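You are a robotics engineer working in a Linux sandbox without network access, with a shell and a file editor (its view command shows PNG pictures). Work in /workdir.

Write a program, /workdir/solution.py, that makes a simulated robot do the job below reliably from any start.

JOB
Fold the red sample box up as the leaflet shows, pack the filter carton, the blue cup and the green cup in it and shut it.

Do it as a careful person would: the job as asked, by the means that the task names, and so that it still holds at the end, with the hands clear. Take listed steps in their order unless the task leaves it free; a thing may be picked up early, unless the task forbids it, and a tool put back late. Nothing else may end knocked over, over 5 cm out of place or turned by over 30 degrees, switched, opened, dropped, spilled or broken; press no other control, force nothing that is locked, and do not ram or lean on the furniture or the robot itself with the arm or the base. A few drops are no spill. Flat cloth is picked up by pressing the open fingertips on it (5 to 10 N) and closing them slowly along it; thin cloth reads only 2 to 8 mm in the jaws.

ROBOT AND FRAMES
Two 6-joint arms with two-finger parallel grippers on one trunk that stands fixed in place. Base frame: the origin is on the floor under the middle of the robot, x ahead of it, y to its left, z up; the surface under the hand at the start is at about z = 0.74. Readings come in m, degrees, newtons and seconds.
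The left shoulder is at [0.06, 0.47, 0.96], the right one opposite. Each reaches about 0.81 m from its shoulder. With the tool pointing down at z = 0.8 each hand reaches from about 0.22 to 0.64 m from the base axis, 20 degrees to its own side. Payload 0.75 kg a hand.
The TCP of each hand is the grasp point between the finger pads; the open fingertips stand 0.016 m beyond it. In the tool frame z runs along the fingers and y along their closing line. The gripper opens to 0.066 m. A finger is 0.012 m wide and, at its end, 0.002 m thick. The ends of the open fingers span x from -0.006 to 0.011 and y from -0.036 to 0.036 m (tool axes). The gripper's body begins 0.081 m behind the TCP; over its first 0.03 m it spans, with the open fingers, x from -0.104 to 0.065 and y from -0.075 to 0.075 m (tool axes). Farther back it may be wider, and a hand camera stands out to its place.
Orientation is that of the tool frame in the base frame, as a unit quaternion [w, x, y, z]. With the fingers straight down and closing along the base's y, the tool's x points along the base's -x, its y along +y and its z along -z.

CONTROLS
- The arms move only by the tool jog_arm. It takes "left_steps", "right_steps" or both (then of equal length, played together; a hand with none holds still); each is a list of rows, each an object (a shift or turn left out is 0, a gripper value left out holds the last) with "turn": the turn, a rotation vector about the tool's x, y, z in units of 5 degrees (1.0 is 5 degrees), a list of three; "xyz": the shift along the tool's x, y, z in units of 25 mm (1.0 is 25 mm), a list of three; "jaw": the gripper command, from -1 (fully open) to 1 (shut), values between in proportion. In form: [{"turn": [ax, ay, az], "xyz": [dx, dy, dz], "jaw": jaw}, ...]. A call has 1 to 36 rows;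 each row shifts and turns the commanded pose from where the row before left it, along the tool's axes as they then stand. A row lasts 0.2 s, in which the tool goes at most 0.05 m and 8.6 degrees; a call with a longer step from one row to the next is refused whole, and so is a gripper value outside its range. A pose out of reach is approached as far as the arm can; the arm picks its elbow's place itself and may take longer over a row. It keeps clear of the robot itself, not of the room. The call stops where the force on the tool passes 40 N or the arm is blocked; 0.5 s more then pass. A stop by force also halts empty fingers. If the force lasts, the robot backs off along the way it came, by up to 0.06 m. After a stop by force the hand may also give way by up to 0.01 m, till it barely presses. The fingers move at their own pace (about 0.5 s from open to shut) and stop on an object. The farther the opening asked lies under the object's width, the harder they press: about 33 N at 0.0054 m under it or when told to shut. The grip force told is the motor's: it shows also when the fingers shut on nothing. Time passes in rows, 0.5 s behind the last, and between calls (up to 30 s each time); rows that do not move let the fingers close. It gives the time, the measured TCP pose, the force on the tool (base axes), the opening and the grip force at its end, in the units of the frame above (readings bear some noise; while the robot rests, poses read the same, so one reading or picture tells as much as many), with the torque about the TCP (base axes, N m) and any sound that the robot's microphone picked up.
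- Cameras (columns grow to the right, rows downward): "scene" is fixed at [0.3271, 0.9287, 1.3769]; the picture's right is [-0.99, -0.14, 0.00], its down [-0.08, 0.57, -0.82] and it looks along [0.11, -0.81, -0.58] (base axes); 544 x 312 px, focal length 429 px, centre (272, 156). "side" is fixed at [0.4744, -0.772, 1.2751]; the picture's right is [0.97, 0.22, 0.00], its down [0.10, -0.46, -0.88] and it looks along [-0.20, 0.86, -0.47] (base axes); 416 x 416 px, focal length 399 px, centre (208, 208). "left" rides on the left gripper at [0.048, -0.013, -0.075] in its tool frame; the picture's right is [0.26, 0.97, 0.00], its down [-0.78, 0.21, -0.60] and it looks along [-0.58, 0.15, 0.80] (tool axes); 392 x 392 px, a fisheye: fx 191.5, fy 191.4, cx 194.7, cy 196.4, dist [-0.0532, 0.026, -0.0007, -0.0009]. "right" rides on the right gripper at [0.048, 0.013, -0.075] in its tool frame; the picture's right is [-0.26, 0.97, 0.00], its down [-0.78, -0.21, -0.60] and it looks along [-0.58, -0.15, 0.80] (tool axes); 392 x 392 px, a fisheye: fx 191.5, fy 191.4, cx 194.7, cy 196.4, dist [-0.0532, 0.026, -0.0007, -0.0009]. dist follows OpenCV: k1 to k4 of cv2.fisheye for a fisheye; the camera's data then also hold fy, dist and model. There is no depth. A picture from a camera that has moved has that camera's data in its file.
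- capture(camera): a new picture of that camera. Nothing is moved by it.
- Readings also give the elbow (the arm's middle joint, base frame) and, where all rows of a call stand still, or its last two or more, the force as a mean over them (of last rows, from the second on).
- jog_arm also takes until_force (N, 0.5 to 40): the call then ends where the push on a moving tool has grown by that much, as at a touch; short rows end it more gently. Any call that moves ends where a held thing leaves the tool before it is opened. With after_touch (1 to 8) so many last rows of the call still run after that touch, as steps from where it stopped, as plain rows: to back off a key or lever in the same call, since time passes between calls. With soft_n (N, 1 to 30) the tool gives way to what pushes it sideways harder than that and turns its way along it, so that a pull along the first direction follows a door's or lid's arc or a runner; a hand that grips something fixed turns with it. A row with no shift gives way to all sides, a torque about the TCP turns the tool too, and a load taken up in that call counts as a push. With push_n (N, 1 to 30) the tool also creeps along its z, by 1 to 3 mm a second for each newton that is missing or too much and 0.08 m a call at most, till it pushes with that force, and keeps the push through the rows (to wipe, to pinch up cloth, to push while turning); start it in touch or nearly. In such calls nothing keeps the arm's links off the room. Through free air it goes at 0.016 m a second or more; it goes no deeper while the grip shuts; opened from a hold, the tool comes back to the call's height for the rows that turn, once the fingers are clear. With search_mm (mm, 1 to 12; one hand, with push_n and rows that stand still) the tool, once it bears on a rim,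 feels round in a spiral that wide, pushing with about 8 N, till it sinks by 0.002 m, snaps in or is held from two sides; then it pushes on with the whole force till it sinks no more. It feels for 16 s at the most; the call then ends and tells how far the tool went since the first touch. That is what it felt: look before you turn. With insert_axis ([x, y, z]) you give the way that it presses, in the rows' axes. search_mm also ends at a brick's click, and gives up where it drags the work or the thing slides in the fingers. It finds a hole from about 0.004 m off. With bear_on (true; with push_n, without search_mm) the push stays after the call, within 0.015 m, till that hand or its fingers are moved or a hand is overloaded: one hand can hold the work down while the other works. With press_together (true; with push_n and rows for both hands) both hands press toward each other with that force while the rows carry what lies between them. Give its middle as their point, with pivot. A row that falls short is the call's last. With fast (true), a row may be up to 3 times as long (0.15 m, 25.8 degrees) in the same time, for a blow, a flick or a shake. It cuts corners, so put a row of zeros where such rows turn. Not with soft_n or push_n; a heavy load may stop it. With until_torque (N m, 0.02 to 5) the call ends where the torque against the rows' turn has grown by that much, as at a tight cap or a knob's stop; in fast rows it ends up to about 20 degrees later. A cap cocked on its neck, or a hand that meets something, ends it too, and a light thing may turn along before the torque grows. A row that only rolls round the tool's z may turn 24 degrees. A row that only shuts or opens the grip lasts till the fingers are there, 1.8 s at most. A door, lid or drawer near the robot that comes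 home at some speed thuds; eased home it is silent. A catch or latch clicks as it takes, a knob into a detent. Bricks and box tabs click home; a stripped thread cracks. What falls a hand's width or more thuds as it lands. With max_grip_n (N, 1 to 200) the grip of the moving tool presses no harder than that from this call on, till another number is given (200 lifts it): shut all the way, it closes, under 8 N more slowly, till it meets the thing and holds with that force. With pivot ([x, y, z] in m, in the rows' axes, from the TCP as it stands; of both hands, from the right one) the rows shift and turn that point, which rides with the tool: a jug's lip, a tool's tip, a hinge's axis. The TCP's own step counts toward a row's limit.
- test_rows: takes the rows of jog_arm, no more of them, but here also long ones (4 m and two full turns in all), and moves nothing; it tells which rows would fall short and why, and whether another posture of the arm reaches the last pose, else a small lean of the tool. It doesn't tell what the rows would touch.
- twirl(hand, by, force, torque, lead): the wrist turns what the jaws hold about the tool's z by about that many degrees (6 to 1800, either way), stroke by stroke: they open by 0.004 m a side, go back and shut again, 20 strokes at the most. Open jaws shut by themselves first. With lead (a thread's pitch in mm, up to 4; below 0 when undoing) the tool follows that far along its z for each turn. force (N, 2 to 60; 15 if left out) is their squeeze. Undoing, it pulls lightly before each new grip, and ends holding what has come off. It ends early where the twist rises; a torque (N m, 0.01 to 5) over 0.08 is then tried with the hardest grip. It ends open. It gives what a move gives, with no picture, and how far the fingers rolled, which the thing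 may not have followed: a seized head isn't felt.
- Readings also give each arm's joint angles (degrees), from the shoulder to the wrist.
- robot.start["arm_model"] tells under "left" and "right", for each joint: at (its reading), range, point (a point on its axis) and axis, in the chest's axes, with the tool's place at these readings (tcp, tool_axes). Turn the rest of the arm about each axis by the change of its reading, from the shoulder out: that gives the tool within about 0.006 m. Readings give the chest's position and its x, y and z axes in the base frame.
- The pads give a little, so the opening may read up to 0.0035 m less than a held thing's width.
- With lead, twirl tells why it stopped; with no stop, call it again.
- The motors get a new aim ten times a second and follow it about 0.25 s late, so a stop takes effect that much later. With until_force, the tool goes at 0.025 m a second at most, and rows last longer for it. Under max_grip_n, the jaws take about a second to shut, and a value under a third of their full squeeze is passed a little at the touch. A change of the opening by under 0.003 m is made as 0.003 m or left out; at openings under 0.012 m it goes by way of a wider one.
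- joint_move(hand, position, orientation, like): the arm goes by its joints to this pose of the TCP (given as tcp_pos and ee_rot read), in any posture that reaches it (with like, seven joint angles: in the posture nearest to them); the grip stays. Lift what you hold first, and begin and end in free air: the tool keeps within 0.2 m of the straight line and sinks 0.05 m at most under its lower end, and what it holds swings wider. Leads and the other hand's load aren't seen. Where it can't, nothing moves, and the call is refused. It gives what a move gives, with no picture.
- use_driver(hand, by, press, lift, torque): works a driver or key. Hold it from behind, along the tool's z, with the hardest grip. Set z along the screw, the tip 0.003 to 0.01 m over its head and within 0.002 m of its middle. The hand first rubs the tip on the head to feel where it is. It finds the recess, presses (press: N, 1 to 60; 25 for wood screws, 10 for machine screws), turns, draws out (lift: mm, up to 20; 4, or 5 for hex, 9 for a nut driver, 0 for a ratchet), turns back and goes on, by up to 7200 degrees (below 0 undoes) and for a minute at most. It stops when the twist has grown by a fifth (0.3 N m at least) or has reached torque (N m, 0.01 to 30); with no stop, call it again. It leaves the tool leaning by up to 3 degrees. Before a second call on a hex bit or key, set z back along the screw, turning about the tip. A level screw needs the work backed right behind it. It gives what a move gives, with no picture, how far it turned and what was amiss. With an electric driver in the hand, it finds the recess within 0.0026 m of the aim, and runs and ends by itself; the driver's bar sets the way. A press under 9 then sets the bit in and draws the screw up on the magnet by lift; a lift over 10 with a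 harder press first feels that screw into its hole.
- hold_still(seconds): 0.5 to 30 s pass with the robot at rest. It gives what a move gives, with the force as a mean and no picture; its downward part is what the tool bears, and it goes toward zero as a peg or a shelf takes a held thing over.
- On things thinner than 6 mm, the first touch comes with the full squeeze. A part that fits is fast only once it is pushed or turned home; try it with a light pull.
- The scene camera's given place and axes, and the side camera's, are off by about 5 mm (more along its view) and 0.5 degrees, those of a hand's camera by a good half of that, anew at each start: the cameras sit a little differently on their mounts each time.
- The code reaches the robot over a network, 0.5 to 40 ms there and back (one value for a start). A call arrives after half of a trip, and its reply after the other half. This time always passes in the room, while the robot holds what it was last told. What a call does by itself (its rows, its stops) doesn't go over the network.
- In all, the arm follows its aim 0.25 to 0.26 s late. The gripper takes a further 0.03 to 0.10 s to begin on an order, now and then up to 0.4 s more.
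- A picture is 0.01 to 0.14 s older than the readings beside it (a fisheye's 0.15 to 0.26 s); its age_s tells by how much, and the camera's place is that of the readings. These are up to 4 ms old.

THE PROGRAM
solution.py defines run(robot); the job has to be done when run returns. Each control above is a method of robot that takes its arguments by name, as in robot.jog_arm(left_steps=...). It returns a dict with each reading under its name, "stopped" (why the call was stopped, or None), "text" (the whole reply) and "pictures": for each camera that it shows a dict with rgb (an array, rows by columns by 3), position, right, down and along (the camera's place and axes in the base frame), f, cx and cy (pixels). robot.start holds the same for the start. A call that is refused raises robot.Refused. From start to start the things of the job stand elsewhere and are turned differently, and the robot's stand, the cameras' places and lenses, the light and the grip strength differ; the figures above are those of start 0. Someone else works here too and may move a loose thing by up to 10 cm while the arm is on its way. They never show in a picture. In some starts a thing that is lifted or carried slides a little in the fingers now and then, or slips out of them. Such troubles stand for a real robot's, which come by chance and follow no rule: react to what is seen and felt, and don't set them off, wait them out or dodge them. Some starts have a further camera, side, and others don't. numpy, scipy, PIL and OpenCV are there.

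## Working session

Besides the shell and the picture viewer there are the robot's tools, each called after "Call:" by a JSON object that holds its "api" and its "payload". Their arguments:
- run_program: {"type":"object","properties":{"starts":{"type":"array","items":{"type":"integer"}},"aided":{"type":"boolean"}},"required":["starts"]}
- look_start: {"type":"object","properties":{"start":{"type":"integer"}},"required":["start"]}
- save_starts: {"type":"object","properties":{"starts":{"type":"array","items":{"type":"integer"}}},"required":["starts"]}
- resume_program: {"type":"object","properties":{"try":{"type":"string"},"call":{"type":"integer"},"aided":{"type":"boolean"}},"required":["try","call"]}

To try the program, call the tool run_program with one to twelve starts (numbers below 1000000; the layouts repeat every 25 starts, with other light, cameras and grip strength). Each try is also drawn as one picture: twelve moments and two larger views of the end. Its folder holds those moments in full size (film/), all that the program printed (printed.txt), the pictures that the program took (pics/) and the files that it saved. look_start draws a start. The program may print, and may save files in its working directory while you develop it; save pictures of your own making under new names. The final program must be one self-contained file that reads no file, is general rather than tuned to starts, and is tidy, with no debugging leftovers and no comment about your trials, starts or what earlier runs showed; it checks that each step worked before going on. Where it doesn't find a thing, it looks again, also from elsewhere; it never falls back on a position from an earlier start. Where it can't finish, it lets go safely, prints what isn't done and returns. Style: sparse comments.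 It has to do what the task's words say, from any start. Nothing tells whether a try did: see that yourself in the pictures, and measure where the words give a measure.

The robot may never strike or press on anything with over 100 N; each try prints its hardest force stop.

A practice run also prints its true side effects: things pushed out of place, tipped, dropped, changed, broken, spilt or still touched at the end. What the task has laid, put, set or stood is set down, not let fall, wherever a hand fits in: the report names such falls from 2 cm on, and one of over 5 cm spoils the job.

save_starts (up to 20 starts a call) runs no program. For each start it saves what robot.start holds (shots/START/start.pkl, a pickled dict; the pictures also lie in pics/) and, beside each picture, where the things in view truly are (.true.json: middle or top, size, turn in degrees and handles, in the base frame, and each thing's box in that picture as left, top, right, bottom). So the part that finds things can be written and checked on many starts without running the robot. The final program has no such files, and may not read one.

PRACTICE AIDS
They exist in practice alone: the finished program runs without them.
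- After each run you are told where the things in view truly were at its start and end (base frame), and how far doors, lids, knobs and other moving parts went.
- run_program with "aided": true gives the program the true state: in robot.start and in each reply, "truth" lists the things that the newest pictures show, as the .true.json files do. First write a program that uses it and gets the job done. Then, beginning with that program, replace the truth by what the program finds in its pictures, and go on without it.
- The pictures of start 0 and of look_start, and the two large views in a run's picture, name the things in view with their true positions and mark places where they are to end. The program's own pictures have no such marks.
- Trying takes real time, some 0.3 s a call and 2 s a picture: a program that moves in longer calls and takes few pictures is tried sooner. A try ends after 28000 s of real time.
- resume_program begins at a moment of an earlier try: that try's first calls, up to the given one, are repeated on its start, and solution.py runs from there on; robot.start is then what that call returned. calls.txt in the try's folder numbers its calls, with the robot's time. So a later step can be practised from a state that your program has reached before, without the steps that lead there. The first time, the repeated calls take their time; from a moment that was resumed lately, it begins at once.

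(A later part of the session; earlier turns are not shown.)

```bash
cd /workdir; f(){ sed -n "$2p" runs/079_start$1/log.txt | grep -v '^align' | sed -E 's/ aim \[[^]]*\]//g; s/\.0([],])/\1/g; s/np.float64//g; s/, /,/g' | cut -c1-260; }; f 15 70,113; echo; f 7 151,260
```

```text
MARK 5 197
STEP 5 fold the right side
choice right [0,-1] 29
[309] look prise d=1 err [0.3,-0.4,0.5]
[314] pressed r err [-0.1,0.6,0.6] F [-5,-4,26] w 55.6 
[320] spanned r err [0.2,0.2,0.6] F [-4,-5,28] w 51.8  box [1,-3,-0]
[321] prising r err [0.2,0.1,0.6] F [-3,-4,25] w 51.8 sR=1 box [1,-3,-0]
[321] prising r err [0.1,0.3,0.6] F [-7,-6,24] w 51.8 sR=2 box [1,-3,-0]
[322] prising r err [0.3,0.3,0.7] F [-8,-6,25] w 51.4 sR=4 box [1,-3,-0]
[323] prising r err [0.2,0.2,0.6] F [-4,-5,20] w 51.4 sR=7 box [1,-3,-0]
[323] prising r err [0.3,0.5,0.3] F [-6,-5,21] w 51.4 sR=12 box [1,-3,-0]
[324] prising r err [0.1,0.5,0.3] F [-4,-5,20] w 51.1 sR=17 box [1,-3,-0]
[326] prising r err [-1.8,1.5,-3.8] F [-0,1,11] w 29.7 sR=6 box [-1,-8,-0]
[331] look prise d=3 err [0.4,-0.9,1] sR=5(6)
[331] prised 
choice right [0,-1] 29
[337] look prise d=0 err [0.6,-0.8,1]
[343] pressed r err [-2.5,-1.6,0.6] F [-4,-4,31] w 56.0 
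STOP stopped in row 1 (right hand): the force on the tool passed its limit at 40 N (the readings are from after the stop); the commanded pose is now the me
TROUBLE stopped in row 1 (right hand): the force on the tool passed its limit at 40 N (the readings are from after the stop); the commanded pose is now the measured one
[358] look inspect d=2 err [-0.4,-0.6,0.4] sR=6(6)
[391] look inspect d=0 err [-0.8,-0.6,0.4] sR=5(6)
choice right [0,-1] 29
[416] look prise d=1 err [0.1,-0.9,0.5]
[421] pressed r err [-1.9,-2.1,0.8] F [1,-0,32] w 56.3 
[427] spanned r err [-1.4,-1.5,0.9] F [-5,-5,31] w 47.9  box [1,-3,-1]
[428] prising r err [-1,-1.3,0.7] F [-11,-8,30] w 47.9 sR=7 box [1,-3,-1]
[429] prising r err [-0.8,-1.3,0.6] F [-9,-7,33] w 47.9 sR=8 box [1,-3,-1]
[430] prising r err [-1.1,-1.4,0.6] F [-10,-8,29] w 47.9 sR=10 box [1,-2,-0]
[430] prising r err [-1,-1.4,0.5] F [-8,-9,26] w 47.9 sR=13 box [1,-2,-0]
[431] prising r err [-0.9,-1.4,0.1] F [-8,-8,25] w 47.6 sR=18 box [1,-2,-0]
[432] prising r err [-1,-1.4,-0.1] F [-7,-6,24] w 47.6 sR=23 box [1,-2,-0]
[433] prising r err [-0.9,-2.1,-0.9] F [-6,-5,19] w 46.2 sR=32 box [1,-2,-0]
[434] prising r err [-1,-2.2,-2] F [-3,-5,19] w 45.8 sR=47 box [1,-2,-0]
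[446] look prise d=6 err [0.4,-1.1,0.8] sR=22(24)
[446] prised sL=82 sR=24
choice left [(0,45,3.0),-25,35,0] 3.0
[459] look press d=0 err [0.3,-0.7,0.7]
[468] look fold_side d=0 err [0.6,-1,0.6] sR=23(24)
[479] over r err [-0,-1.3,0.2] F [-6,-9,12] w 40.3 sR=139 beR=-8 feR=-8
[496] look fold_side d=0 err [-0.3,-1.2,0.7] sR=84(84)
[496] done sR=84 beR=-0 feR=-0

MARK 10 454
STEP 10 lock the front wall
[716] look clamp d=0 err [0.1,0.3,0.7] sR=80(79)
[723] clamped r err [-0.2,0.5,0.7] F [2,2,4] w 1.8 
[731] look slide d=1 err [-0.1,0.1,1]
[737] look raise_front d=1 err [-0.3,0.9,0.8]
[748] under l err [2.6,0.7,-0.5] F [-8,3,4] w 65.9 back=1 sR=82 tilt 3 0.7
choice right [(35,-55,3.0),-50,15,90] 4.6
[750] look press d=1 err [-0.8,-0.4,0.9]
[760] look raise_front d=1 err [-0.4,2,0.3] front=0(8)
[769] raised l err [-0,6.7,-3.9] F [-17,10,1] w 65.9 r err [-0.1,0,0.2] F [-1,-4,19] w 0.0 feL=89 front=88 top=5 back=0 inner=4 lid=1 feR=89 box [-1,-2,-0]
[776] look raise_front d=1 err [0.4,0.4,0.9] front=49(48)
[781] roll l err [-1.6,0.2,-1.4] F [2,-2,4] w 50.0 r err [-0,0.4,0.2] F [1,-4,19] w 0.0 feL=87 front=48 top=1 inner=1 feR=87
[784] roll l err [-0.1,1.8,-1.7] F [0,-2,-6] w 49.7 r err [-0,0.4,0.2] F [1,-2,20] w 0.0 front=70 top=2 inner=2
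[787] roll l err [-0.8,5.2,-3.9] F [-15,8,1] w 49.7 r err [0.1,0.7,0.1] F [4,1,17] w 0.0 feL=93 front=91 top=8 inner=6 feR=94
[789] roll l err [0.1,5.6,-3.3] F [-17,9,3] w 49.7 r err [0.2,0.8,0.1] F [4,-0,20] w 0.0 feL=107 front=94 top=16 inner=13 sR=81 feR=119
[790] roll l err [2.1,5.3,-1.4] F [-12,7,7] w 50.0 r err [0.1,0.9,0.1] F [2,-1,18] w 0.0 sL=78 top=32
[791] roll l err [1.9,5.1,-1.6] F [-12,7,7] w 50.0 r err [0.2,0.9,0.1] F [-1,-4,18] w 0.0 sL=80 feL=109 top=56 feR=112
[792] roll l err [4,4.8,4] F [1,0,15] w 50.0 r err [0.2,0.9,0] F [-0,-1,18] w 0.0 sL=82 feL=110 front=93 top=57 inner=24 sR=82 feR=109
[793] roll l err [3.7,4.7,8] F [-16,11,17] w 49.7 r err [0.3,0.8,0] F [-1,-2,19] w 0.0 sL=83 top=52 inner=38 sR=83 feR=109
[795] roll l err [6.6,1.2,19.9] F [-22,14,24] w 45.7 r err [0.5,0.8,-0.1] F [-3,-7,17] w 0.0 sL=84 feL=109 top=46 inner=48 feR=108
[796] roll l err [8.7,0.9,28.6] F [-24,14,28] w 42.5 r err [0.7,0.6,-0.1] F [-3,-8,19] w 0.0 sL=84 feL=107 front=92 top=37 inner=64 sR=84 feR=106
[797] roll l err [10.7,1.1,31.4] F [8,-2,24] w 41.4 r err [0.7,0.6,-0.1] F [-3,-5,20] w 0.0 feL=106 top=33 inner=71 feR=104
[798] roll l err [10.5,0.2,32.8] F [6,-1,24] w 36.7 r err [0.8,0.6,-0.1] F [-2,-6,20] w 0.0 sL=85 feL=103 top=26 inner=84 sR=85 feR=102
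STOP stopped in row 1 (left hand): the force on the tool passed its limit at 40 N (the readings are from after the stop); the commanded pose is now the mea
TROUBLE stopped in row 1 (left hand): the force on the tool passed its limit at 40 N (the readings are from after the stop); the commanded pose is now the measured one
[820] look inspect d=20 err [0.4,1.3,0.8] front=54(53) top=-12(28) inner=85(47)
[858] look inspect d=1 err [1.3,0.7,0.8] front=57(53) top=-9(28) inner=80(47)
[892] look clamp d=1 err [0.7,0.7,0.9] top=-9(28) inner=80(47) sR=83(84)
[899] clamped r err [0.3,0.7,0.7] F [1,3,-1] w 1.8 sL=79 feL=87 front=53 top=28 inner=47 lid=0 sR=83 feR=87
[905] look slide d=2 err [0.5,-0,0.4] top=-9(28) inner=80(47)
choice right [(25,-40,3.0),-50,15,-90] 3.2
[918] look press d=0 err [0.3,0.3,0.3] top=-9(28) inner=80(47)
[932] roll l err [-1.6,0.7,-0.4] F [2,-1,5] w 61.9 r err [-0.7,-1.1,0] F [-2,-3,26] w 0.0 
[933] roll l err [-2.1,2.1,-3] F [-11,7,4] w 56.2 r err [-0.7,-1.1,0] F [-1,-3,26] w 0.0 front=58 top=31 inner=53
[935] roll l err [-3.6,1.9,-4.7] F [-12,8,4] w 50.0 r err [-0.6,-0.9,0] F [-1,-6,28] w 0.0 front=73 top=33 inner=55
[936] roll l err [-3.1,1.6,-5.4] F [-14,8,4] w 50.0 r err [-0.6,-0.9,0] F [-0,-3,28] w 0.0 feL=92 front=80 top=35 inner=59 feR=88
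[938] roll l err [-0.1,1.2,-0.5] F [0,-1,8] w 50.4 r err [-0.6,-0.9,0.1] F [-1,-4,27] w 0.0 sL=82 feL=96 front=83 inner=67
[939] roll l err [-1.7,1.5,-4] F [-13,7,4] w 50.0 r err [-0.7,-0.8,0.1] F [-1,-1,26] w 0.0 sL=85 feL=90 top=39 inner=79 sR=85 feR=89
[940] roll l err [-4,0.2,-5.3] F [-14,10,5] w 47.2 r err [-0.7,-0.8,0.1] F [-2,-4,28] w 0.0 sL=86 feL=89 front=87 top=49 inner=86 sR=86 feR=89
[941] roll l err [-2.2,-0.5,-2.9] F [-16,10,5] w 44.6 r err [-0.7,-0.9,0] F [-2,-3,28] w 0.0 feL=90 front=89 top=53 inner=92 feR=90
[942] roll l err [-0.8,-0.4,-2.8] F [-5,4,-0] w 39.2 r err [-0.9,-0.4,0.1] F [-1,-0,26] w 0.0 feL=89 inner=97 feR=89
[944] roll l err [-0.3,0.2,-2.8] F [23,-12,-3] w 33.1 r err [-1,-0.3,0.1] F [-3,-7,26] w 0.0 inner=104
[945] roll l err [-0.1,0.6,-3.1] F [23,-11,-4] w 28.4 r err [-0.9,-0.2,0.1] F [-4,-6,26] w 0.0 sL=87 inner=108 sR=87
[946] pinched l err [-3.9,0.7,-4.1] F [6,-3,-0] w 8.3 r err [0.3,-0.3,-0.1] F [-4,-6,27] w 0.0 sL=88 front=90 top=58 inner=121 sR=88
[947] rock l err [0.8,0.6,-2.7] F [25,-14,-4] w 9.4 r err [-0.1,0.4,0.3] F [-3,-4,24] w 0.0 
[949] rock l err [-2.2,0.2,-2.2] F [-21,11,3] w 8.3 r err [-0.9,0.8,0.2] F [-3,-5,24] w 0.0 top=60 inner=120
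[950] rock l err [-1,0.3,-2.9] F [24,-13,-8] w 9.4 r err [-1,0.9,0.3] F [-3,-5,26] w 0.0 top=59
[951] rock l err [-3.4,0.1,-2.5] F [-22,12,5] w 8.3 r err [-1.2,1.1,-0] F [-2,-3,24] w 0.0 top=60 box [-1,2,1]
choice right [(-59.5,-70,54),(-60.19150795260475),14,90] 20.7
[967] pressed l err [-1.9,-0.2,-2.7] F [-5,3,3] w 8.3 r err [1.7,-0.8,1.2] F [0,-4,33] w 0.0 
[969] eased l err [-1.4,0,-2.5] F [-10,6,2] w 14.4 r err [1.4,-0.8,0.3] F [1,-3,30] w 0.0 top=70 inner=106 box [-0,2,1]
[971] rock l err [-1.8,0.5,-3] F [20,-12,-7] w 7.9 r err [-3.9,-0.2,0.1] F [-2,-3,29] w 0.0 sL=88 beL=85 top=72 back=-1 inner=108 sR=88 tilt 6 0.7
[973] rock l err [-1.7,0.8,-2.6] F [-20,10,2] w 8.3 r err [2.1,-0.1,-0] F [-0,-2,27] w 0.0 top=75 back=-0 inner=105 box [-0,2,1]
[974] rock l err [-2,1.1,-3.3] F [19,-12,-5] w 8.3 r err [-3.6,0.1,-0.2] F [-3,-3,29] w 0.0 front=90 back=-1 inner=104 box [-0,2,1] tilt 6 0.7
[975] rock l err [-1.1,1.1,-2.8] F [-19,10,1] w 8.3 r err [2.8,0.2,-0.6] F [1,-1,24] w 0.0 front=90 top=79 back=-0 inner=102 box [1,2,1]
[975] pressed l err [-1.1,1.1,-2.8] F [-19,10,1] w 8.3 r err [2.8,0.2,-0.6] F [1,-1,24] w 0.0  box [1,2,1]
HEARD click,click
[976] eased l err [-1.2,1.2,-2.7] F [-16,9,3] w 14.0 r err [2.8,0.2,-1] F [1,1,24] w 0.0 top=82 inner=97 box [1,2,1]
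[996] look fold_front d=3 err [0.4,1.6,0.1] front=89(89)
[996] done front=89 top=85 inner=94
MARK 11 628
STEP 11 raise the back wall
[1006] look clamp d=1 err [1,0.8,0.2]
[1015] clamped l err [2,-0.4,0.4] F [22,-12,0] w 8.3 inner=96
[1020] look slide d=1 err [1.8,1.3,0.1]
choice right [-30,1] 30
[1026] look raise_back d=0 err [1.8,1.2,0.1] back=1(-0)
[1034] clamped r err [-0.5,-0.2,-3.9] F [1,-0,3] w 1.8 back=-1 flap=1 box [-2,4,-0] tilt 16 0.8
[1040] up r err [2.9,0.2,-0.7] F [4,-9,1] w 1.8 beL=89 top=84 back=81 inner=97 lid=11 flap=-2 box [-0,3,-1]
[1055] look raise_back d=0 err [1.4,0.8,0.1] back=38(39)
[1055] done beL=86 back=39 lid=0 flap=1
MARK 12 667
STEP 12 fold the wings
[1064] look slide d=1 err [2.3,0.9,0.1]
choice right [60,1,55] 30
[1070] look clamp d=1 err [2.2,1,0.4] back=38(38) wR=1(0)
[1077] clamped r err [-0.3,-0.5,0.2] F [-1,-0,-0] w 1.8  box [-2,1,-0]
[1084] over r err [2.8,-1.5,-1.3] F [-0,-17,3] w 1.8 back=49 lid=6 wR=144 flap=-0 box [-1,2,-0]
[1103] look fold_wing d=0 err [3.3,-0.3,0.3] back=37(39) wR=86(86)
[1103] done back=39 lid=0 wR=86 box [-2,3,-0]
MARK 13 695
STEP 13 fold the wings
[1117] look slide d=2 err [1.4,0.8,-0.2]
choice right [70,1,55] 22.3
[1123] look clamp d=1 err [2.1,1.3,-0.1] back=37(39) wL=-6(0)
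[1132] clamped r err [6.2,4.2,1.1] F [5,20,-3] w 0.0 back=34 wL=-1 lid=-1 box [-2,3,0]
TROUBLE the jaws missed the card
[1150] look inspect d=17 err [1.4,0.5,0.5] inner=91(97) back=38(39) wL=-0(0)
[1189] look inspect d=1 err [0.1,0.5,0.5] inner=91(97) back=37(39) wL=-0(0)
[1225] look clamp d=1 err [0.3,-0.2,0.6] inner=91(97)
[1232] clamped l err [0.4,-0.1,0.5] F [9,4,0] w 8.3 top=82 back=39 inner=98 wL=0 lid=0
[1235] look slide d=1 err [2.2,0.8,0] inner=91(98)
choice right [70,1,55] 22.3
[1241] look clamp d=1 err [1.9,1.5,-0.1] inner=91(98) back=36(38) wL=3(0)
[1250] clamped r err [-1.4,-0.4,-0.6] F [-1,-2,0] w 1.8 wL=2 lid=-0 box [-2,2,0]
[1258] over r err [-0.2,-0.3,1.5] F [-7,13,-5] w 1.8 front=90 back=53 wL=143 lid=1 flap=-3 box [-2,1,-1] tilt 1 0.7
[1277] look fold_wing d=2 err [2.6,0.9,0.6] inner=91(99) back=38(39) wL=84(85)
[1277] done front=90 back=39 wL=85 lid=0 flap=-1 box [-1,2,-1]
MARK 14 788
```

```bash
cd /workdir; f(){ sed -n "$2p" runs/079_start$1/log.txt | grep -v '^align' | sed -E 's/ aim \[[^]]*\]//g; s/\.0([],])/\1/g; s/np.float64//g; s/, /,/g' | cut -c1-260; }; f 1 32,53; echo; f 1 283,311; cat src/z_dev.py
```

```text
MARK 3 99
STEP 3 bring the blank within reach
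choice left [(45,110,3.0),-50,25,0] 26.5
choice right [(90,-110,3.0),-75,15,0] 27
[168] look drag_blank d=1 err [-1.1,0.6,-0.1]
[176] dragged l err [6.5,2.6,2] F [10,-4,9] w 0.0 r err [-4.5,-0.4,-0.9] F [-11,-9,18] w 0.0  box [10,-3,5]
[180] look drag_blank d=15 err [0.1,0.3,0.7]
NOT DONE
[199] look inspect d=0 err [-0.3,0.3,0.7]
[224] look inspect d=0 err [-0,0.2,0.8]
choice left [(0,110,3.0),-50,15,0] 30
choice right [(90,-110,3.0),-75,15,0] 27
[236] look drag_blank d=0 err [0.2,0.3,0.7]
[243] dragged l err [0.2,0.3,2.1] F [2,4,17] w 0.0 r err [-0.3,-2.4,-0.2] F [-5,-6,8] w 0.0  box [3,-1,1]
[247] look drag_blank d=4 err [-0.3,0.6,0.5]
[247] done 
MARK 4 160

MARK 21 796
STEP 21 shut the lid
[1276] look clamp d=2 err [-0.2,0.2,0.4]
[1281] clamped l err [1.5,0.4,0.4] F [-9,9,2] w 8.3 inner=97
[1288] look slide d=1 err [1.3,1.2,0.2]
[1295] look carry_lid d=0 err [0.1,0.6,0.2] back=33(34) flap=66(68)
[1309] wedged r err [3.2,-4,-1.2] F [5,13,2] w 21.8 beL=88 back=78 lid=8 flap=139
[1321] alone r err [2.6,-4.3,-1.6] F [1,6,-2] w 22.1 beL=90 back=90 top=83 beR=90 lid=11 flap=141
[1329] down r err [0.1,-0.8,-0.5] F [1,-5,1] w 22.2 wR=87 lid=75 flap=143 box [-2,4,-2]
choice left [-70,40,-90,50] 25.5
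[1334] look shut d=6 err [-1,0.8,0.6] lid=77(75) flap=130(143)
STOP stopped in row 8 (right hand): the held thing left the tool; the commanded pose is now the measured one
[1343] let go l err [1.2,0.2,1] F [-3,0,4] w 0.0 wL=87 lid=76 flap=99 box [11,-3,12]
[1366] home l err [0.9,-0.4,1.7] F [1,1,2] w 0.0 lid=90 flap=90 box [11,-3,12]
[1373] look shut d=27 err [-1,-1.1,0.2] back=89(87) lid=82(84)
NOT DONE
[1387] look inspect d=1 err [-0.7,-0.2,0.4] back=87(87) lid=85(84) flap=98(93)
[1426] look inspect d=0 err [-0.9,-0.5,0.5] back=86(87) lid=86(84) flap=97(93)
choice left [-70,40,0,50] 30
[1460] look shut d=2 err [-2.1,1,0.7] lid=86(84)
[1464] let go l err [-2.4,-1.4,-4.9] F [2,-0,5] w 0.0 back=89 beR=89 flap=90 box [1,-2,-1]
[1482] home l err [2.1,-0.7,2.2] F [-5,2,-1] w 0.0 sL=90 wL=88 lid=94 flap=87 box [1,-2,-1]
[1489] look shut d=3 err [0.5,0.7,0.1] back=88(90) lid=92(94)
[1489] done sR=90 wR=88
MARK 22 896
END 896 1489.1 real 864


# ================================================================ development harness
import pickle, base64, zlib, time, io, traceback
LOG = open('log.txt', 'w'); REC = []; TRUTH = {}; JOB = []; FAULTS = {}
def log(*a):
    f = lambda x: np.round(x, 1).tolist() if isinstance(x, (np.ndarray, float, np.floating)) else x
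    print(*[f(x) for x in a], file=LOG, flush=True)
SHORT = {'front wall': 'front', 'wall top': 'top', 'inner wall': 'inner', 'back wall': 'back', 'lid': 'lid', 'lid flap': 'flap'}
for _n, _s in SIGN.items():
    SHORT.update({_n + ' side': ('side', _s), _n + ' front ear': ('front ear', _s), _n + ' back ear': ('back ear', _s), _n + ' lid wing': ('wing', _s)})
def abbr(k): return k if isinstance(k, str) else ''.join(w[0] for w in k[0].split()) + 'LR'[k[1] < 0]
class Proxy:
    def __init__(s, r, n=0, names=None): s.r, s.n, s.start, s.Refused = r, n, r.start, r.Refused; s.note(r.start); s.start_names = names or list(r.start['pictures'])
    def note(s, rep):
        s.t = rep.get('time_s', getattr(s, 't', 0))
        for t in rep.get('truth') or []: TRUTH[t['name']] = dict(t, n=s.n)
    def __getattr__(s, k):
        def f(**a):
            if k == 'joint_move': log('align', a['hand'], [f.name for f in traceback.extract_stack()][-5:-2], *([JOB[0].__dict__[a['hand']].q - JOB[0].__dict__[a['hand']].aim] if JOB else []))
            s.n += 1; rep = getattr(s.r, k)(**a); s.note(rep); s.last = rep
            if rep.get('stopped'): log('STOP', rep['stopped'][:150])
            if rep.get('heard'): log('HEARD', rep['heard'])
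            if 'out of reach' in rep.get('text', ''): log('SHORT', s.n, [f.name for f in traceback.extract_stack()][-5:-2], re.findall(r'(\w+) hand out of reach.*\((row.*)', rep['text']), len(a.get('left_steps') or a.get('right_steps') or []))
            return rep
        return f
def true_angles(): return {SHORT[n[15:]]: t['now'] for n, t in TRUTH.items() if n[15:] in SHORT and 'now' in t}
def true_pose():
    b = TRUTH['red sample box']; return vec(b['centre'][0] * 1000, b['centre'][1] * 1000, wrap(b['yaw'] + 90))
def freeze(o):
    class P(pickle.Pickler):
        def persistent_id(s, x):
            if isinstance(x, Proxy): return 'robot'
            if isinstance(x, type) and globals().get(x.__name__) is x and x.__module__ == Proxy.__module__: return 'class ' + x.__name__
    f = io.BytesIO(); P(f).dump(o); return base64.b64encode(zlib.compress(f.getvalue())).decode()
def thaw(txt, robot):
    class U(pickle.Unpickler):
        def persistent_load(s, k): return robot if k == 'robot' else globals()[k[6:]]
    return U(io.BytesIO(zlib.decompress(base64.b64decode(txt)))).load()
class Dev(Job):
    gauge = np.zeros(3); tag = ''; in_hand = None
    def say(s, tag, *arms):
        a = true_angles(); o = []
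        for arm in arms:
            at = arm.at; p, R = arm.pose(arm.aim); o += [arm.name[0], 'aim', s.box.local(p + R @ at), 'err', (arm.where(at) - p - R @ at) @ s.box.R, 'F', (arm.force @ s.box.R).round(), 'w', round(arm.width, 1)]
        d = true_pose() + s.gauge - s.box.pose if TRUTH else np.zeros(3); b = TRUTH.get('red sample box', {})
        ch = {k: v for k, v in a.items() if abs(v - s.__dict__.setdefault('said', {}).get(k, 0)) > 0.6}; s.said.update(ch)
        log(f'[{s.robot.t:.0f}]', tag, *o, ' '.join(f'{abbr(k)}={v:.0f}' for k, v in ch.items()), *(['box', d.round()] if abs(d).max() > 1.5 else []), *(['tilt', b.get('tilt'), b['centre'][2]] if b.get('tilt') else []))
        for key in FAULTS:
            if key in (tag, f'{s.step}{tag}'):
                FAULTS[key] -= 1
                if FAULTS[key] == 0: raise Failed('INJECTED ' + key)
    record = True; step = 0
    def errors(s):
        if not TRUTH: return []
        e = s.box.pose - true_pose() - s.gauge; e[:2] = e[:2] @ s.box.R[:2, :2]; a = true_angles(); o = ['err', e]
        o += [f'{abbr(k)}={v:.0f}({a[k]:.0f})' for k, v in s.box.angles.items() if k in a and (abs(v - a[k]) > 6 or k in s.unsure)]
        for n, i in s.items.items():
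            d = None if i.pose is None else i.pose[:2] - vec(*TRUTH[n]['centre'][:2]) * 1000 - s.gauge[:2] if n in TRUTH else np.zeros(2)
            if d is None or abs(d).max() > 7: o += [n[:5], d, i.error]
        return o
    def look(s, *a, **k):
        s.unsure = a; s.tag = [f.name for f in traceback.extract_stack() if f.name not in ('look', 'check')][-1]
        try: d = super().look(*a, **k)
        except Failed: log(f'[{s.robot.t:.0f}] LOST', s.tag, *s.errors()); raise
        log(f'[{s.robot.t:.0f}] look', s.tag, f'd={d:.0f}', *(s.errors() or [s.box.pose, *[f'{abbr(k)}={s.box.angles[k]:.0f}' for k in a]])); return d
    def work(s, first=0, last=99, marks=True):
        items = s.items; s.items = {n: Item(n) for n in SIZES}
        for n, i in s.items.items(): i.pose = items[n].pose if n in items and items[n].pose is not None else np.zeros(3)
        steps = list(s.steps()); s.items = items
        for i, (what, *step) in enumerate(steps):
            if first <= i <= last:
                if marks: s.mark(str(i))
                s.step = i; log('STEP', i, what); s.ensure(*step); s.say('done')
        s.mark(str(last + 1))
    def picture(s, name):
        camera = super().picture(name)
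        if s.record: REC.append(dict(q=[a.q for a in s.arms], cam=name, tag=s.tag, camera=dict(camera.__dict__), truth=dict(TRUTH), angles=true_angles(), pose=true_pose() + s.gauge if TRUTH else None, belief=(s.box.pose.copy(), dict(s.box.angles)), gaps=[a.width for a in s.arms], unsure=s.__dict__.get('unsure'), offsets=[a.offsets for a in s.arms], gauge=s.gauge, time=s.robot.t, items={n: i.pose for n, i in s.items.items()}))
        return camera
    def snap(s, tag): s.tag = tag; s.pictures()
    def survey(s):
        s.tag = 'survey'; s.unsure = ()
        if DROP_SIDE(s.robot.start): s.fixed.pop('side', None); s.lens.pop('side', None); log('NO SIDE')
        super().survey()
        if TRUTH: s.gauge = s.box.pose - true_pose(); log('gauge', s.gauge, *s.errors())
    def mark(s, name):
        log('MARK', name, s.robot.n)
        for c in s.lens.values(): c.rgb = np.zeros_like(c.rgb)
        open(f'state_{name}.txt', 'w').write(repr((s.robot.n, freeze((s.__dict__, TRUTH)), s.robot.start_names)))
def DROP_SIDE(start): return int(start['pictures']['scene']['rgb'].sum()) % 2
def run(robot):
    t0 = time.time(); job = None
    global STATE, STAGE
    if STATE:
        STATE, STAGE = STATE[min(STATE, key=lambda t: abs(t - robot.start['time_s']))]
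        robot = Proxy(robot, STATE[0], STATE[2]); job = Test.__new__(Test); d, T = thaw(STATE[1], robot); job.__dict__.update(d); T.update(TRUTH); TRUTH.update(T)
    else: job = Test(Proxy(robot))
    JOB.append(job)
    try: job.test(STAGE)
    except Exception: log(*[l.strip()[:160] for l in traceback.format_exc().split('\n') if 'File' in l and 'line' in l or 'Error' in l or 'Failed' in l or 'Refused' in l][1:]); job.snap('error')
    finally:
        pickle.dump(REC, open('rec.pkl', 'wb')); log('END', job.robot.n, job.robot.t, 'real', round(time.time() - t0))
```

```bash
cd /workdir; for s in 15 0 1 4 5 7; do echo == $s; awk '/HEARD/{f=1} f' runs/079_start$s/log.txt | grep -E "STEP|top=|HEARD" | sed -E 's/^(\[[0-9]+\] [a-z ]+ ).*(top=[0-9-]+(\([0-9]+\))?).*/\1\2/; s/ (l|r) aim / /; s/STEP ([0-9]+).*/S\1/' | tr '\n' ' '; echo; done; ls runs/079_start7; cat runs/079_start7/printed.txt | head
```

```text
== 15
HEARD click, click [860] rock top=80 [877] eased top=89 S11 S12 S13 S14 S15 S16 S17 S18 S19 S20 S21 [1323] alone top=88 
== 0
HEARD click, click [772] rock top=81 [792] eased top=88 [812] done top=89 S11 S12 S13 S14 S15 [1047] got top=88 S16 S17 S18 S19 S20 S21 [1216] alone top=88 
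== 1
HEARD click, click [870] eased top=82 [889] done top=85 S11 [950] done top=85 S12 S13 S14 S15 [1143] got top=84 S16 S17 S18 S19 S20 S21 [1321] alone top=83 
== 4
HEARD click, click [850] rock top=80 [870] eased top=86 [890] done top=88 S11 S12 [988] over top=89 S13 S14 [1096] clamped top=90 S15 [1155] got top=89 S16 S17 S18 S19 S20 S21 [1287] clamped top=89 [1326] alone top=88 
== 5
HEARD click, click [800] eased top=86 [820] done top=89 S11 S12 S13 [977] done top=88 S14 S15 [1057] got top=87 S16 S17 S18 S19 S20 S21 [1227] alone top=86 
== 7
HEARD click, click [976] eased top=82 [996] done top=85 S11 [1040] up top=84 S12 S13 [1232] clamped top=82 S14 [1289] look slide top=88(82) [1295] look clamp top=88(82) [1323] look top=88(82) S15 [1333] look slide top=88(82) [1342] look pack top=88(81) [1351] look top=88(81) [1359] got top=81 [1366] look pack top=88(81) [1382] look top=88(81) S16 [1388] look pack top=88(81) [1394] look top=88(81) [1414] look pack top=88(81) [1431] look top=88(81) S17 [1434] look pack top=88(81) [1442] look top=88(81) [1459] look pack top=88(81) [1476] look top=88(81) S18 S19 S20 S21 [1485] look clamp top=88(81) [1501] look slide top=88(81) [1507] look top=88(81) [1534] alone top=79 [1549] look shut top=88(79) [1589] look shut top=88(79) 
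calls.txt
film
film.png
log.txt
pics
printed.txt
rec.pkl
solution.py
state_0.txt
state_1.txt
state_10.txt
state_11.txt
state_12.txt
state_13.txt
state_14.txt
state_15.txt
state_16.txt
state_17.txt
state_18.txt
state_19.txt
state_2.txt
state_20.txt
state_21.txt
state_22.txt
state_3.txt
state_4.txt
state_5.txt
state_6.txt
state_7.txt
state_8.txt
state_9.txt
```

```bash
cd /workdir; cat src/a_base.py src/b_box.py src/b_items.py
```

```text
"""Folds the red sample box, packs it and shuts it. Lengths are in mm, angles in degrees."""
import contextlib
import copy
import functools
import itertools
import re

import cv2
import numpy as np
from scipy.ndimage import binary_opening, distance_transform_edt, label, map_coordinates
from scipy.spatial.transform import Rotation

TABLE = 740.0
SIGN = {'left': 1, 'right': -1}
X, Y, Z = np.eye(3)


class Failed(Exception):
    pass


def vec(*a):
    return np.array(a, float)


def unit(v):
    return v / (np.linalg.norm(v, axis=-1, keepdims=True) + 1e-12)


def rot(v):
    return Rotation.from_rotvec(v, degrees=True).as_matrix()


def rotvec(R):
    return Rotation.from_matrix(R).as_rotvec(degrees=True)


def cos_sin(a):
    return np.cos(np.radians(a)), np.sin(np.radians(a))


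def rz(a):
    c, s = cos_sin(a)
    return np.array([[c, -s, 0], [s, c, 0], [0, 0, 1]])


def ry(a):
    c, s = cos_sin(a)
    return np.array([[c, 0, s], [0, 1, 0], [-s, 0, c]])


def wrap(a):
    return (a + 180) % 360 - 180


def tool(azimuth, tilt, roll=0):
    """Fingers lean from straight down by tilt toward azimuth, rolled about their own axis."""
    return rz(azimuth) @ ry(180 - tilt) @ rz(roll)


# ---------------------------------------------------------------- kinematics

UPPER, FORE, HAND, KINK = 305.94, 300.0, 199.7, 11.31


def shoulder(side):
    return vec(60, 470 * side, 960)


def chain(side, q):
    """Points and axes of the six joints, TCP and tool axes."""
    waist = rz(q[0])
    elbow = shoulder(side) + waist @ ry(q[1] + KINK)[:, 2] * UPPER
    fore = waist @ ry(q[1] + q[2]) @ rz(q[3])
    wrist = elbow + fore[:, 2] * FORE
    R = fore @ ry(q[4]) @ rz(q[5])
    points = np.array([shoulder(side), shoulder(side), elbow, wrist, wrist, wrist])
    axes = np.array([Z, waist[:, 1], waist[:, 1], fore[:, 2], fore[:, 1], R[:, 2]])
    return points, axes, wrist + R[:, 2] * HAND, R


def forward(side, q):
    return chain(side, q)[2:]


def inverse(side, p, R):
    d = p - R[:, 2] * HAND - shoulder(side)
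    bend = np.arccos(np.clip((d @ d - UPPER ** 2 - FORE ** 2) / (2 * UPPER * FORE), -1, 1))
    lean = np.arctan2(np.hypot(d[0], d[1]), d[2]) - np.arctan2(FORE * np.sin(bend), UPPER + FORE * np.cos(bend))
    waist, lean, bend = np.degrees([np.arctan2(d[1], d[0]), lean, bend])
    M = (rz(waist) @ ry(lean + bend)).T @ R
    w = np.degrees([np.arctan2(M[1, 2], M[0, 2]), np.arccos(np.clip(M[2, 2], -1, 1)), np.arctan2(M[2, 1], -M[2, 0])])
    return np.r_[waist, lean - KINK, bend + KINK, w]


def jacobian(side, q, point=np.zeros(3)):
    """Shift of a point of the tool (mm) and its turn (degrees) for each degree of the joints."""
    points, axes, p, R = chain(side, q)
    return np.r_[np.radians(np.cross(axes, p + R @ point - points).T), axes.T]


# ---------------------------------------------------------------- pictures

class Camera:
    def __init__(self, picture):
        self.rgb = picture['rgb']
        self.p = np.array(picture['position']) * 1000
        u, _, v = np.linalg.svd(np.array([picture[k] for k in ('right', 'down', 'along')]).T)
        self.R = u @ v
        self.f = vec(picture['f'], picture.get('fy', picture['f']))
        self.c = vec(picture['cx'], picture['cy'])
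        self.dist = picture['dist'] if picture.get('model') == 'fisheye' else None

    def bend(self, a):
        return a * (1 + sum(k * a ** (2 * i + 2) for i, k in enumerate(self.dist)))

    def project(self, points, move=None):
        """Pixels of the points; move is a further shift and turn of the camera."""
        p, R = (self.p, self.R) if move is None else (self.p + move[:3], rot(move[3:]) @ self.R)
        c = (points - p) @ R
        if self.dist is None:
            return self.c + self.f * c[..., :2] / np.maximum(c[..., 2:], 1e-3)
        r = np.linalg.norm(c[..., :2], axis=-1, keepdims=True) + 1e-9
        return self.c + self.f * c[..., :2] / r * self.bend(np.minimum(np.arctan2(r, c[..., 2:]), 1.5))

    def rays(self, pixels):
        m = (pixels - self.c) / self.f
        if self.dist is None:
            return unit(np.concatenate([m, np.ones_like(m[..., :1])], -1)) @ self.R.T
        a = np.linspace(0, 1.6, 400)
        a = np.interp(np.linalg.norm(m, axis=-1, keepdims=True), self.bend(a), a)
        return np.concatenate([unit(m) * np.sin(a), np.cos(a)], -1) @ self.R.T

    def covers(self, pixels, margin=3):
        h, w = self.rgb.shape[:2]
        inside = (pixels >= margin).all(-1) & (pixels < vec(w, h) - 1 - margin).all(-1)
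        return inside if self.dist is None else inside & (np.linalg.norm(pixels - self.c, axis=-1) < 193 - margin)

    def move(self, move):
        self.p, self.R = self.p + move[:3], rot(move[3:]) @ self.R


def sample(image, pixels):
    return map_coordinates(image, [pixels[..., 1], pixels[..., 0]], order=1, mode='nearest')


def along(corners, spacing, closed=False):
    """Evenly spread points of a polyline, with its direction at each."""
    corners = np.array(corners, float)
    points, ways = [], []
    for a, b in zip(corners, np.roll(corners, -1, 0) if closed else corners[1:]):
        n = int(round(np.linalg.norm(b - a) / spacing))
        points += [a + (b - a) * (i + 0.5) / n for i in range(n)]
        ways += [unit(b - a)] * n
    return np.array(points), np.array(ways)


def normals(camera, points, ways, outward, move=None):
    pixels = camera.project(points, move)
    t = unit(camera.project(points + ways, move) - pixels)
    n = np.c_[t[:, 1], -t[:, 0]]
    return pixels, n * np.sign(((camera.project(points + outward, move) - pixels) * n).sum(1, keepdims=True))


def find_drops(image, pixels, n, reach):
    """Where the image falls most steeply along each normal, and by how much."""
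    far = np.ceil(np.max(reach, initial=1)) + 1
    s = np.arange(-far, far + 0.01, 0.25)
    profile = sample(image, pixels[:, None] + n[:, None] * s[:, None])
    drop = (profile[:, :-8] - profile[:, 8:]) * (abs(s[4:-4]) <= np.reshape(reach, (-1, 1)))
    return pixels + n * s[4:-4][drop.argmax(1)][:, None], drop.max(1)


def robust_step(residual, x, scale, prior, rounds=3):
    """Gauss-Newton with outliers played down; prior is the expected size of each unknown."""
    for _ in range(rounds):
        r = residual(x)
        J = np.array([(residual(x + d * 0.01) - r) / 0.01 for d in np.eye(len(x))]).T
        w = 1 / (1 + (r / scale) ** 2) / scale ** 2
        H = J.T @ (J * w[:, None])
        x = x - np.linalg.solve(H + np.diag(1 / prior ** 2), J.T @ (w * r) + x / prior ** 2)
    return x, H


# ---------------------------------------------------------------- the box
# Box frame: origin under the middle of the base, x toward the lid, y to the left.

CARD = 3.0


def mirrored(half):
    return list(half) + [(x, -y) for x, y in half[::-1]]


def make_panels():
    """name: (parent, point of the crease, way from the crease to the free edge, flat outline)"""
    panels = {
        'base': (None, (0, 0), (1, 0), mirrored([(-64.1, 91.2), (64, 91.2)])),
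        'front': ('base', (-64.1, 0), (-1, 0), mirrored([(-113.3, 92.7), (-64.1, 92.7)])),
        'top': ('front', (-113.3, 0), (-1, 0), mirrored([(-119.3, 90), (-113.3, 90)])),
        'inner': ('top', (-119.3, 0), (-1, 0), mirrored([(-166.2, 86.5), (-119.3, 89.2)])),
        'back': ('base', (64, 0), (1, 0), mirrored([(64, 92.7), (113, 92.7)])),
        'lid': ('back', (113, 0), (1, 0), mirrored([(113, 88), (231, 88)])),
        'flap': ('lid', (231, 0), (1, 0), mirrored([(231, 82.6), (272.5, 71.4)]))}
    for s in (1, -1):
        for name, parent, at, way, outline in (
                ('side', 'base', (0, 91.2), (0, 1), [(-60.8, 91.2), (-60.8, 141), (60.8, 141), (60.8, 91.2)]),
                ('front ear', ('side', s), (-60.8, 117), (-1, 0),
                 [(-60.8, 94.5), (-120.7, 94.5), (-120.7, 129), (-100, 139.3), (-60.8, 139.3)]),
                ('back ear', ('side', s), (60.8, 117), (1, 0),
                 [(60.8, 139.3), (97.5, 139.3), (117.8, 129), (117.8, 94.5), (60.8, 94.5)]),
                ('wing', 'lid', (171, 86.7), (0, 1),
                 [(119.5, 86.7), (121.2, 94), (126.2, 102.5), (142.3, 117.6), (164, 128.5), (209.4, 128.5), (224.7, 86.7)])):
            panels[name, s] = parent, at * vec(1, s), way * vec(1, s), np.array(outline)[::s] * (1, s)
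    return {k: (parent, np.r_[at, CARD / 2], np.r_[way, 0.0], np.array(outline, float))
            for k, (parent, at, way, outline) in panels.items()}


PANELS = make_panels()
OUTLINE = np.array(mirrored([
    (-166.2, 32.5), (-169.3, 33.5), (-169.3, 66), (-166.2, 67.3), (-166.2, 86.5), (-120.7, 89.2), (-120.7, 129),
    (-100, 139.3), (-61, 139.3), (-61, 140.9), (61, 140.9), (61, 139.3), (97.5, 139.3), (117.8, 129), (117.8, 94.5),
    (119.5, 87), (121.2, 94), (126.2, 102.5), (142.3, 117.6), (164, 128.5), (209.4, 128.5), (224.2, 88.4),
    (231.4, 88.4), (231.4, 82.6), (272.5, 71.4)]))
RIM, RIM_WAY = along(np.c_[OUTLINE, np.full(len(OUTLINE), CARD)], 5, closed=True)
RIM, RIM_WAY = (a[(abs(abs(RIM[:, 0]) - 119) > 3) | (abs(RIM[:, 1]) > 97)] for a in (RIM, RIM_WAY))
RIM_OUT = np.cross(Z, RIM_WAY)


class Box:
    def __init__(self, x, y, yaw):
        self.pose = vec(x, y, yaw)
        self.angles = dict.fromkeys(PANELS, 0.0)

    @property
    def R(self):
        return rz(self.pose[2])

    def world(self, *point):
        """Base-frame place of a point, or of an array of points, given in the box frame."""
        return np.squeeze(np.array(point, float)) @ self.R.T + vec(*self.pose[:2], TABLE)

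    def local(self, points):
        return (points - vec(*self.pose[:2], TABLE)) @ self.R

    def frames(self, angles=None):
        """For each panel the turn and shift that take its flat points into the base frame."""
        angles = {**self.angles, **(angles or {})}
        frames = {None: (self.R, self.world(0, 0, 0))}
        for name, (parent, at, way, _) in PANELS.items():
            R, t = frames[parent]
            fold = rot(np.cross(way, Z) * angles[name]) if angles[name] else np.eye(3)
            frames[name] = R @ fold, t + R @ (at - fold @ at)
        return frames

    def stacked(self):
        return [np.array(part) for part in zip(*list(self.frames().values())[1:])]

    def point(self, name, reach, slide=0.0, above=0.0, angles=None):
        """A point of a panel: reach from its crease, slide along it, above its inner face."""
        _, at, way, _ = PANELS[name]
        R, t = self.frames(angles)[name]
        return R @ (at + way * reach + abs(np.cross(way, Z)) * slide + Z * above) + t

    def distance(self, points, angles=None, skip=()):
        frames, nearest = self.frames(angles), np.inf
        for name, (_, _, _, outline) in PANELS.items():
            if name not in skip:
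                R, t = frames[name]
                nearest = np.minimum(nearest, block_distance((points - t) @ R, np.r_[outline.min(0), 0],
                                                             np.r_[outline.max(0), CARD]))
        return nearest


def block_distance(points, low, high):
    d = np.maximum(low - points, points - high)
    return np.linalg.norm(np.maximum(d, 0), axis=-1) + np.minimum(d.max(-1), 0)


def redness(rgb):
    f = cv2.GaussianBlur(rgb.astype(np.float32), (0, 0), 0.7)
    return (f[..., 0] - f[..., 1]) / (f[..., 0] + f[..., 1] + 30)


def sight_blank(camera, box, search, prior=(30, 10)):
    """The move of the camera that lays the flat blank's outline on its picture, and how firmly it is known."""
    red, light = redness(camera.rgb), camera.rgb.max(2).astype(np.float32)
    points, ways, out = box.world(RIM), RIM_WAY @ box.R.T, RIM_OUT @ box.R.T
    seen = np.where(light > 0.45 * np.median(light[60:250, 100:290]), red, np.nan)
    pixels, n = normals(camera, points[::3], ways[::3], out[::3])
    pairs = camera.p + 100 * camera.rays(np.array([pixels - 4 * n, pixels + 4 * n]))
    steps = np.arange(-search, search + 0.01, min(1.4, search / 5))
    best, move = -1, None
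    for turn in np.stack(np.meshgrid(steps, steps, steps[::2]), -1).reshape(-1, 3):
        trial = np.r_[0, 0, 0, camera.R @ turn]
        inner, outer = sample(seen, camera.project(pairs, trial))
        score = np.nansum(np.clip(inner - outer, -0.15, 0.15))
        if score > best:
            best, move = score, trial
    for reach in (10, 7, 5, 3, 2):
        pixels, n = normals(camera, points, ways, out, move)
        edge, drop = find_drops(red, pixels, n, reach)
        good = (drop > 0.07) & np.isfinite(sample(seen, edge + 3 * n)) & camera.covers(edge)
        if good.sum() < 50:
            return None

        def residual(m):
            return ((camera.project(points[good], m) - edge[good]) * n[good]).sum(1)
        move, firmness = robust_step(residual, move, reach / 4, np.repeat(prior, 3))
    return (move, firmness) if (np.abs(residual(move)) < 0.7).sum() >= 50 else None


# ---------------------------------------------------------------- the things to pack

SIZES = {'filter carton': (75, 36, 30), 'blue cup': (42, 42, 32), 'green cup': (52, 52, 29)}
LIFT = 9.0
COMPASS = np.array(cos_sin(np.arange(0, 360, 15)))


class Item:
    def __init__(self, name):
        self.name, self.size, self.pose, self.error = name, vec(*SIZES[name]), None, np.inf
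        self.round = self.size[0] == self.size[1]
        if self.round:
            self.shape = np.vstack([np.c_[COMPASS.T / 2, np.full(24, z)] for z in (0, 0.5)]) * self.size
        else:
            self.shape = np.array(list(itertools.product((-0.5, 0, 0.5), (-0.5, 0.5), (0, 1)))) * self.size

    @property
    def place(self):
        return vec(*self.pose[:2], TABLE)

    def distance(self, points):
        if self.pose is None:
            return np.full(points.shape[:-1], np.inf)
        local = (points - self.place) @ rz(self.pose[2])
        if self.round:
            local = np.stack([np.hypot(local[..., 0], local[..., 1]), 0 * local[..., 1], local[..., 2]], -1)
        return block_distance(local, self.size * (-0.5, -0.5, 0), self.size * (0.5, 0.5, 1))

    def patches(self, camera):
        """For each patch of the item's colour, how far it reaches in every direction of the picture."""
        r, g, b = cv2.split(cv2.GaussianBlur(camera.rgb.astype(np.float32), (0, 0), 0.7))
        total = r + g + b + 40
        mask = {'filter carton': (np.minimum(r, 1.15 * g) - b > 0.19 * total) | (np.minimum(r, g) > 245),
                'blue cup': b - np.maximum(r, g) > 0.06 * total,
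                'green cup': g - np.maximum(r, b) > 0.055 * total}[self.name]
        mask = cv2.morphologyEx(np.uint8(mask), cv2.MORPH_CLOSE, np.ones((3, 3)))
        contours = cv2.findContours(mask, cv2.RETR_EXTERNAL, cv2.CHAIN_APPROX_SIMPLE)[0]
        return [(c[:, 0] @ COMPASS).max(0) for c in contours if cv2.contourArea(c) > 40]

    def fit(self, camera, reach, height):
        """The pose in which the item would cover a patch, and its likely error."""
        ray = camera.rays(COMPASS @ reach / 12)
        far = (height + self.shape[:, 2].mean() - camera.p[2]) / min(ray[2], -1e-3)
        x, y, _ = camera.p + far * ray
        if not (180 < x < 720 and -660 < y < 500):
            return np.inf, None
        pixel = far / camera.f[0]

        def residual(pose):
            outline = camera.project(self.shape @ rz(pose[2]).T + vec(x + pose[0], y + pose[1], height))
            return ((outline @ COMPASS).max(0) - reach) * pixel
        pose = min((vec(0, 0, yaw) for yaw in range(-90, 90, 15)), key=lambda pose: abs(residual(pose)).sum())
        for scale in (4, 2, 1):
            pose, _ = robust_step(residual, pose, scale, vec(50, 50, 500))
        share = (abs(residual(pose)) < 1.5 + pixel).mean()
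        return (pixel / -ray[2] / share ** 4 if share > 0.6 else np.inf), pose + (x, y, 0)

    def locate(self, cameras, carried=False):
        """Takes the pose from the picture that shows the item best, if any does."""
        fits = [self.fit(camera, reach, TABLE + (LIFT if carried else 1)) for camera in cameras for reach in self.patches(camera)]
        self.error, pose = min(fits, key=lambda fit: fit[0], default=(np.inf, None))
        if np.isfinite(self.error) and (self.pose is None or self.error < 3 or
                                        np.linalg.norm((pose - self.pose)[:2]) > 8 * self.error):
            self.pose = pose
```

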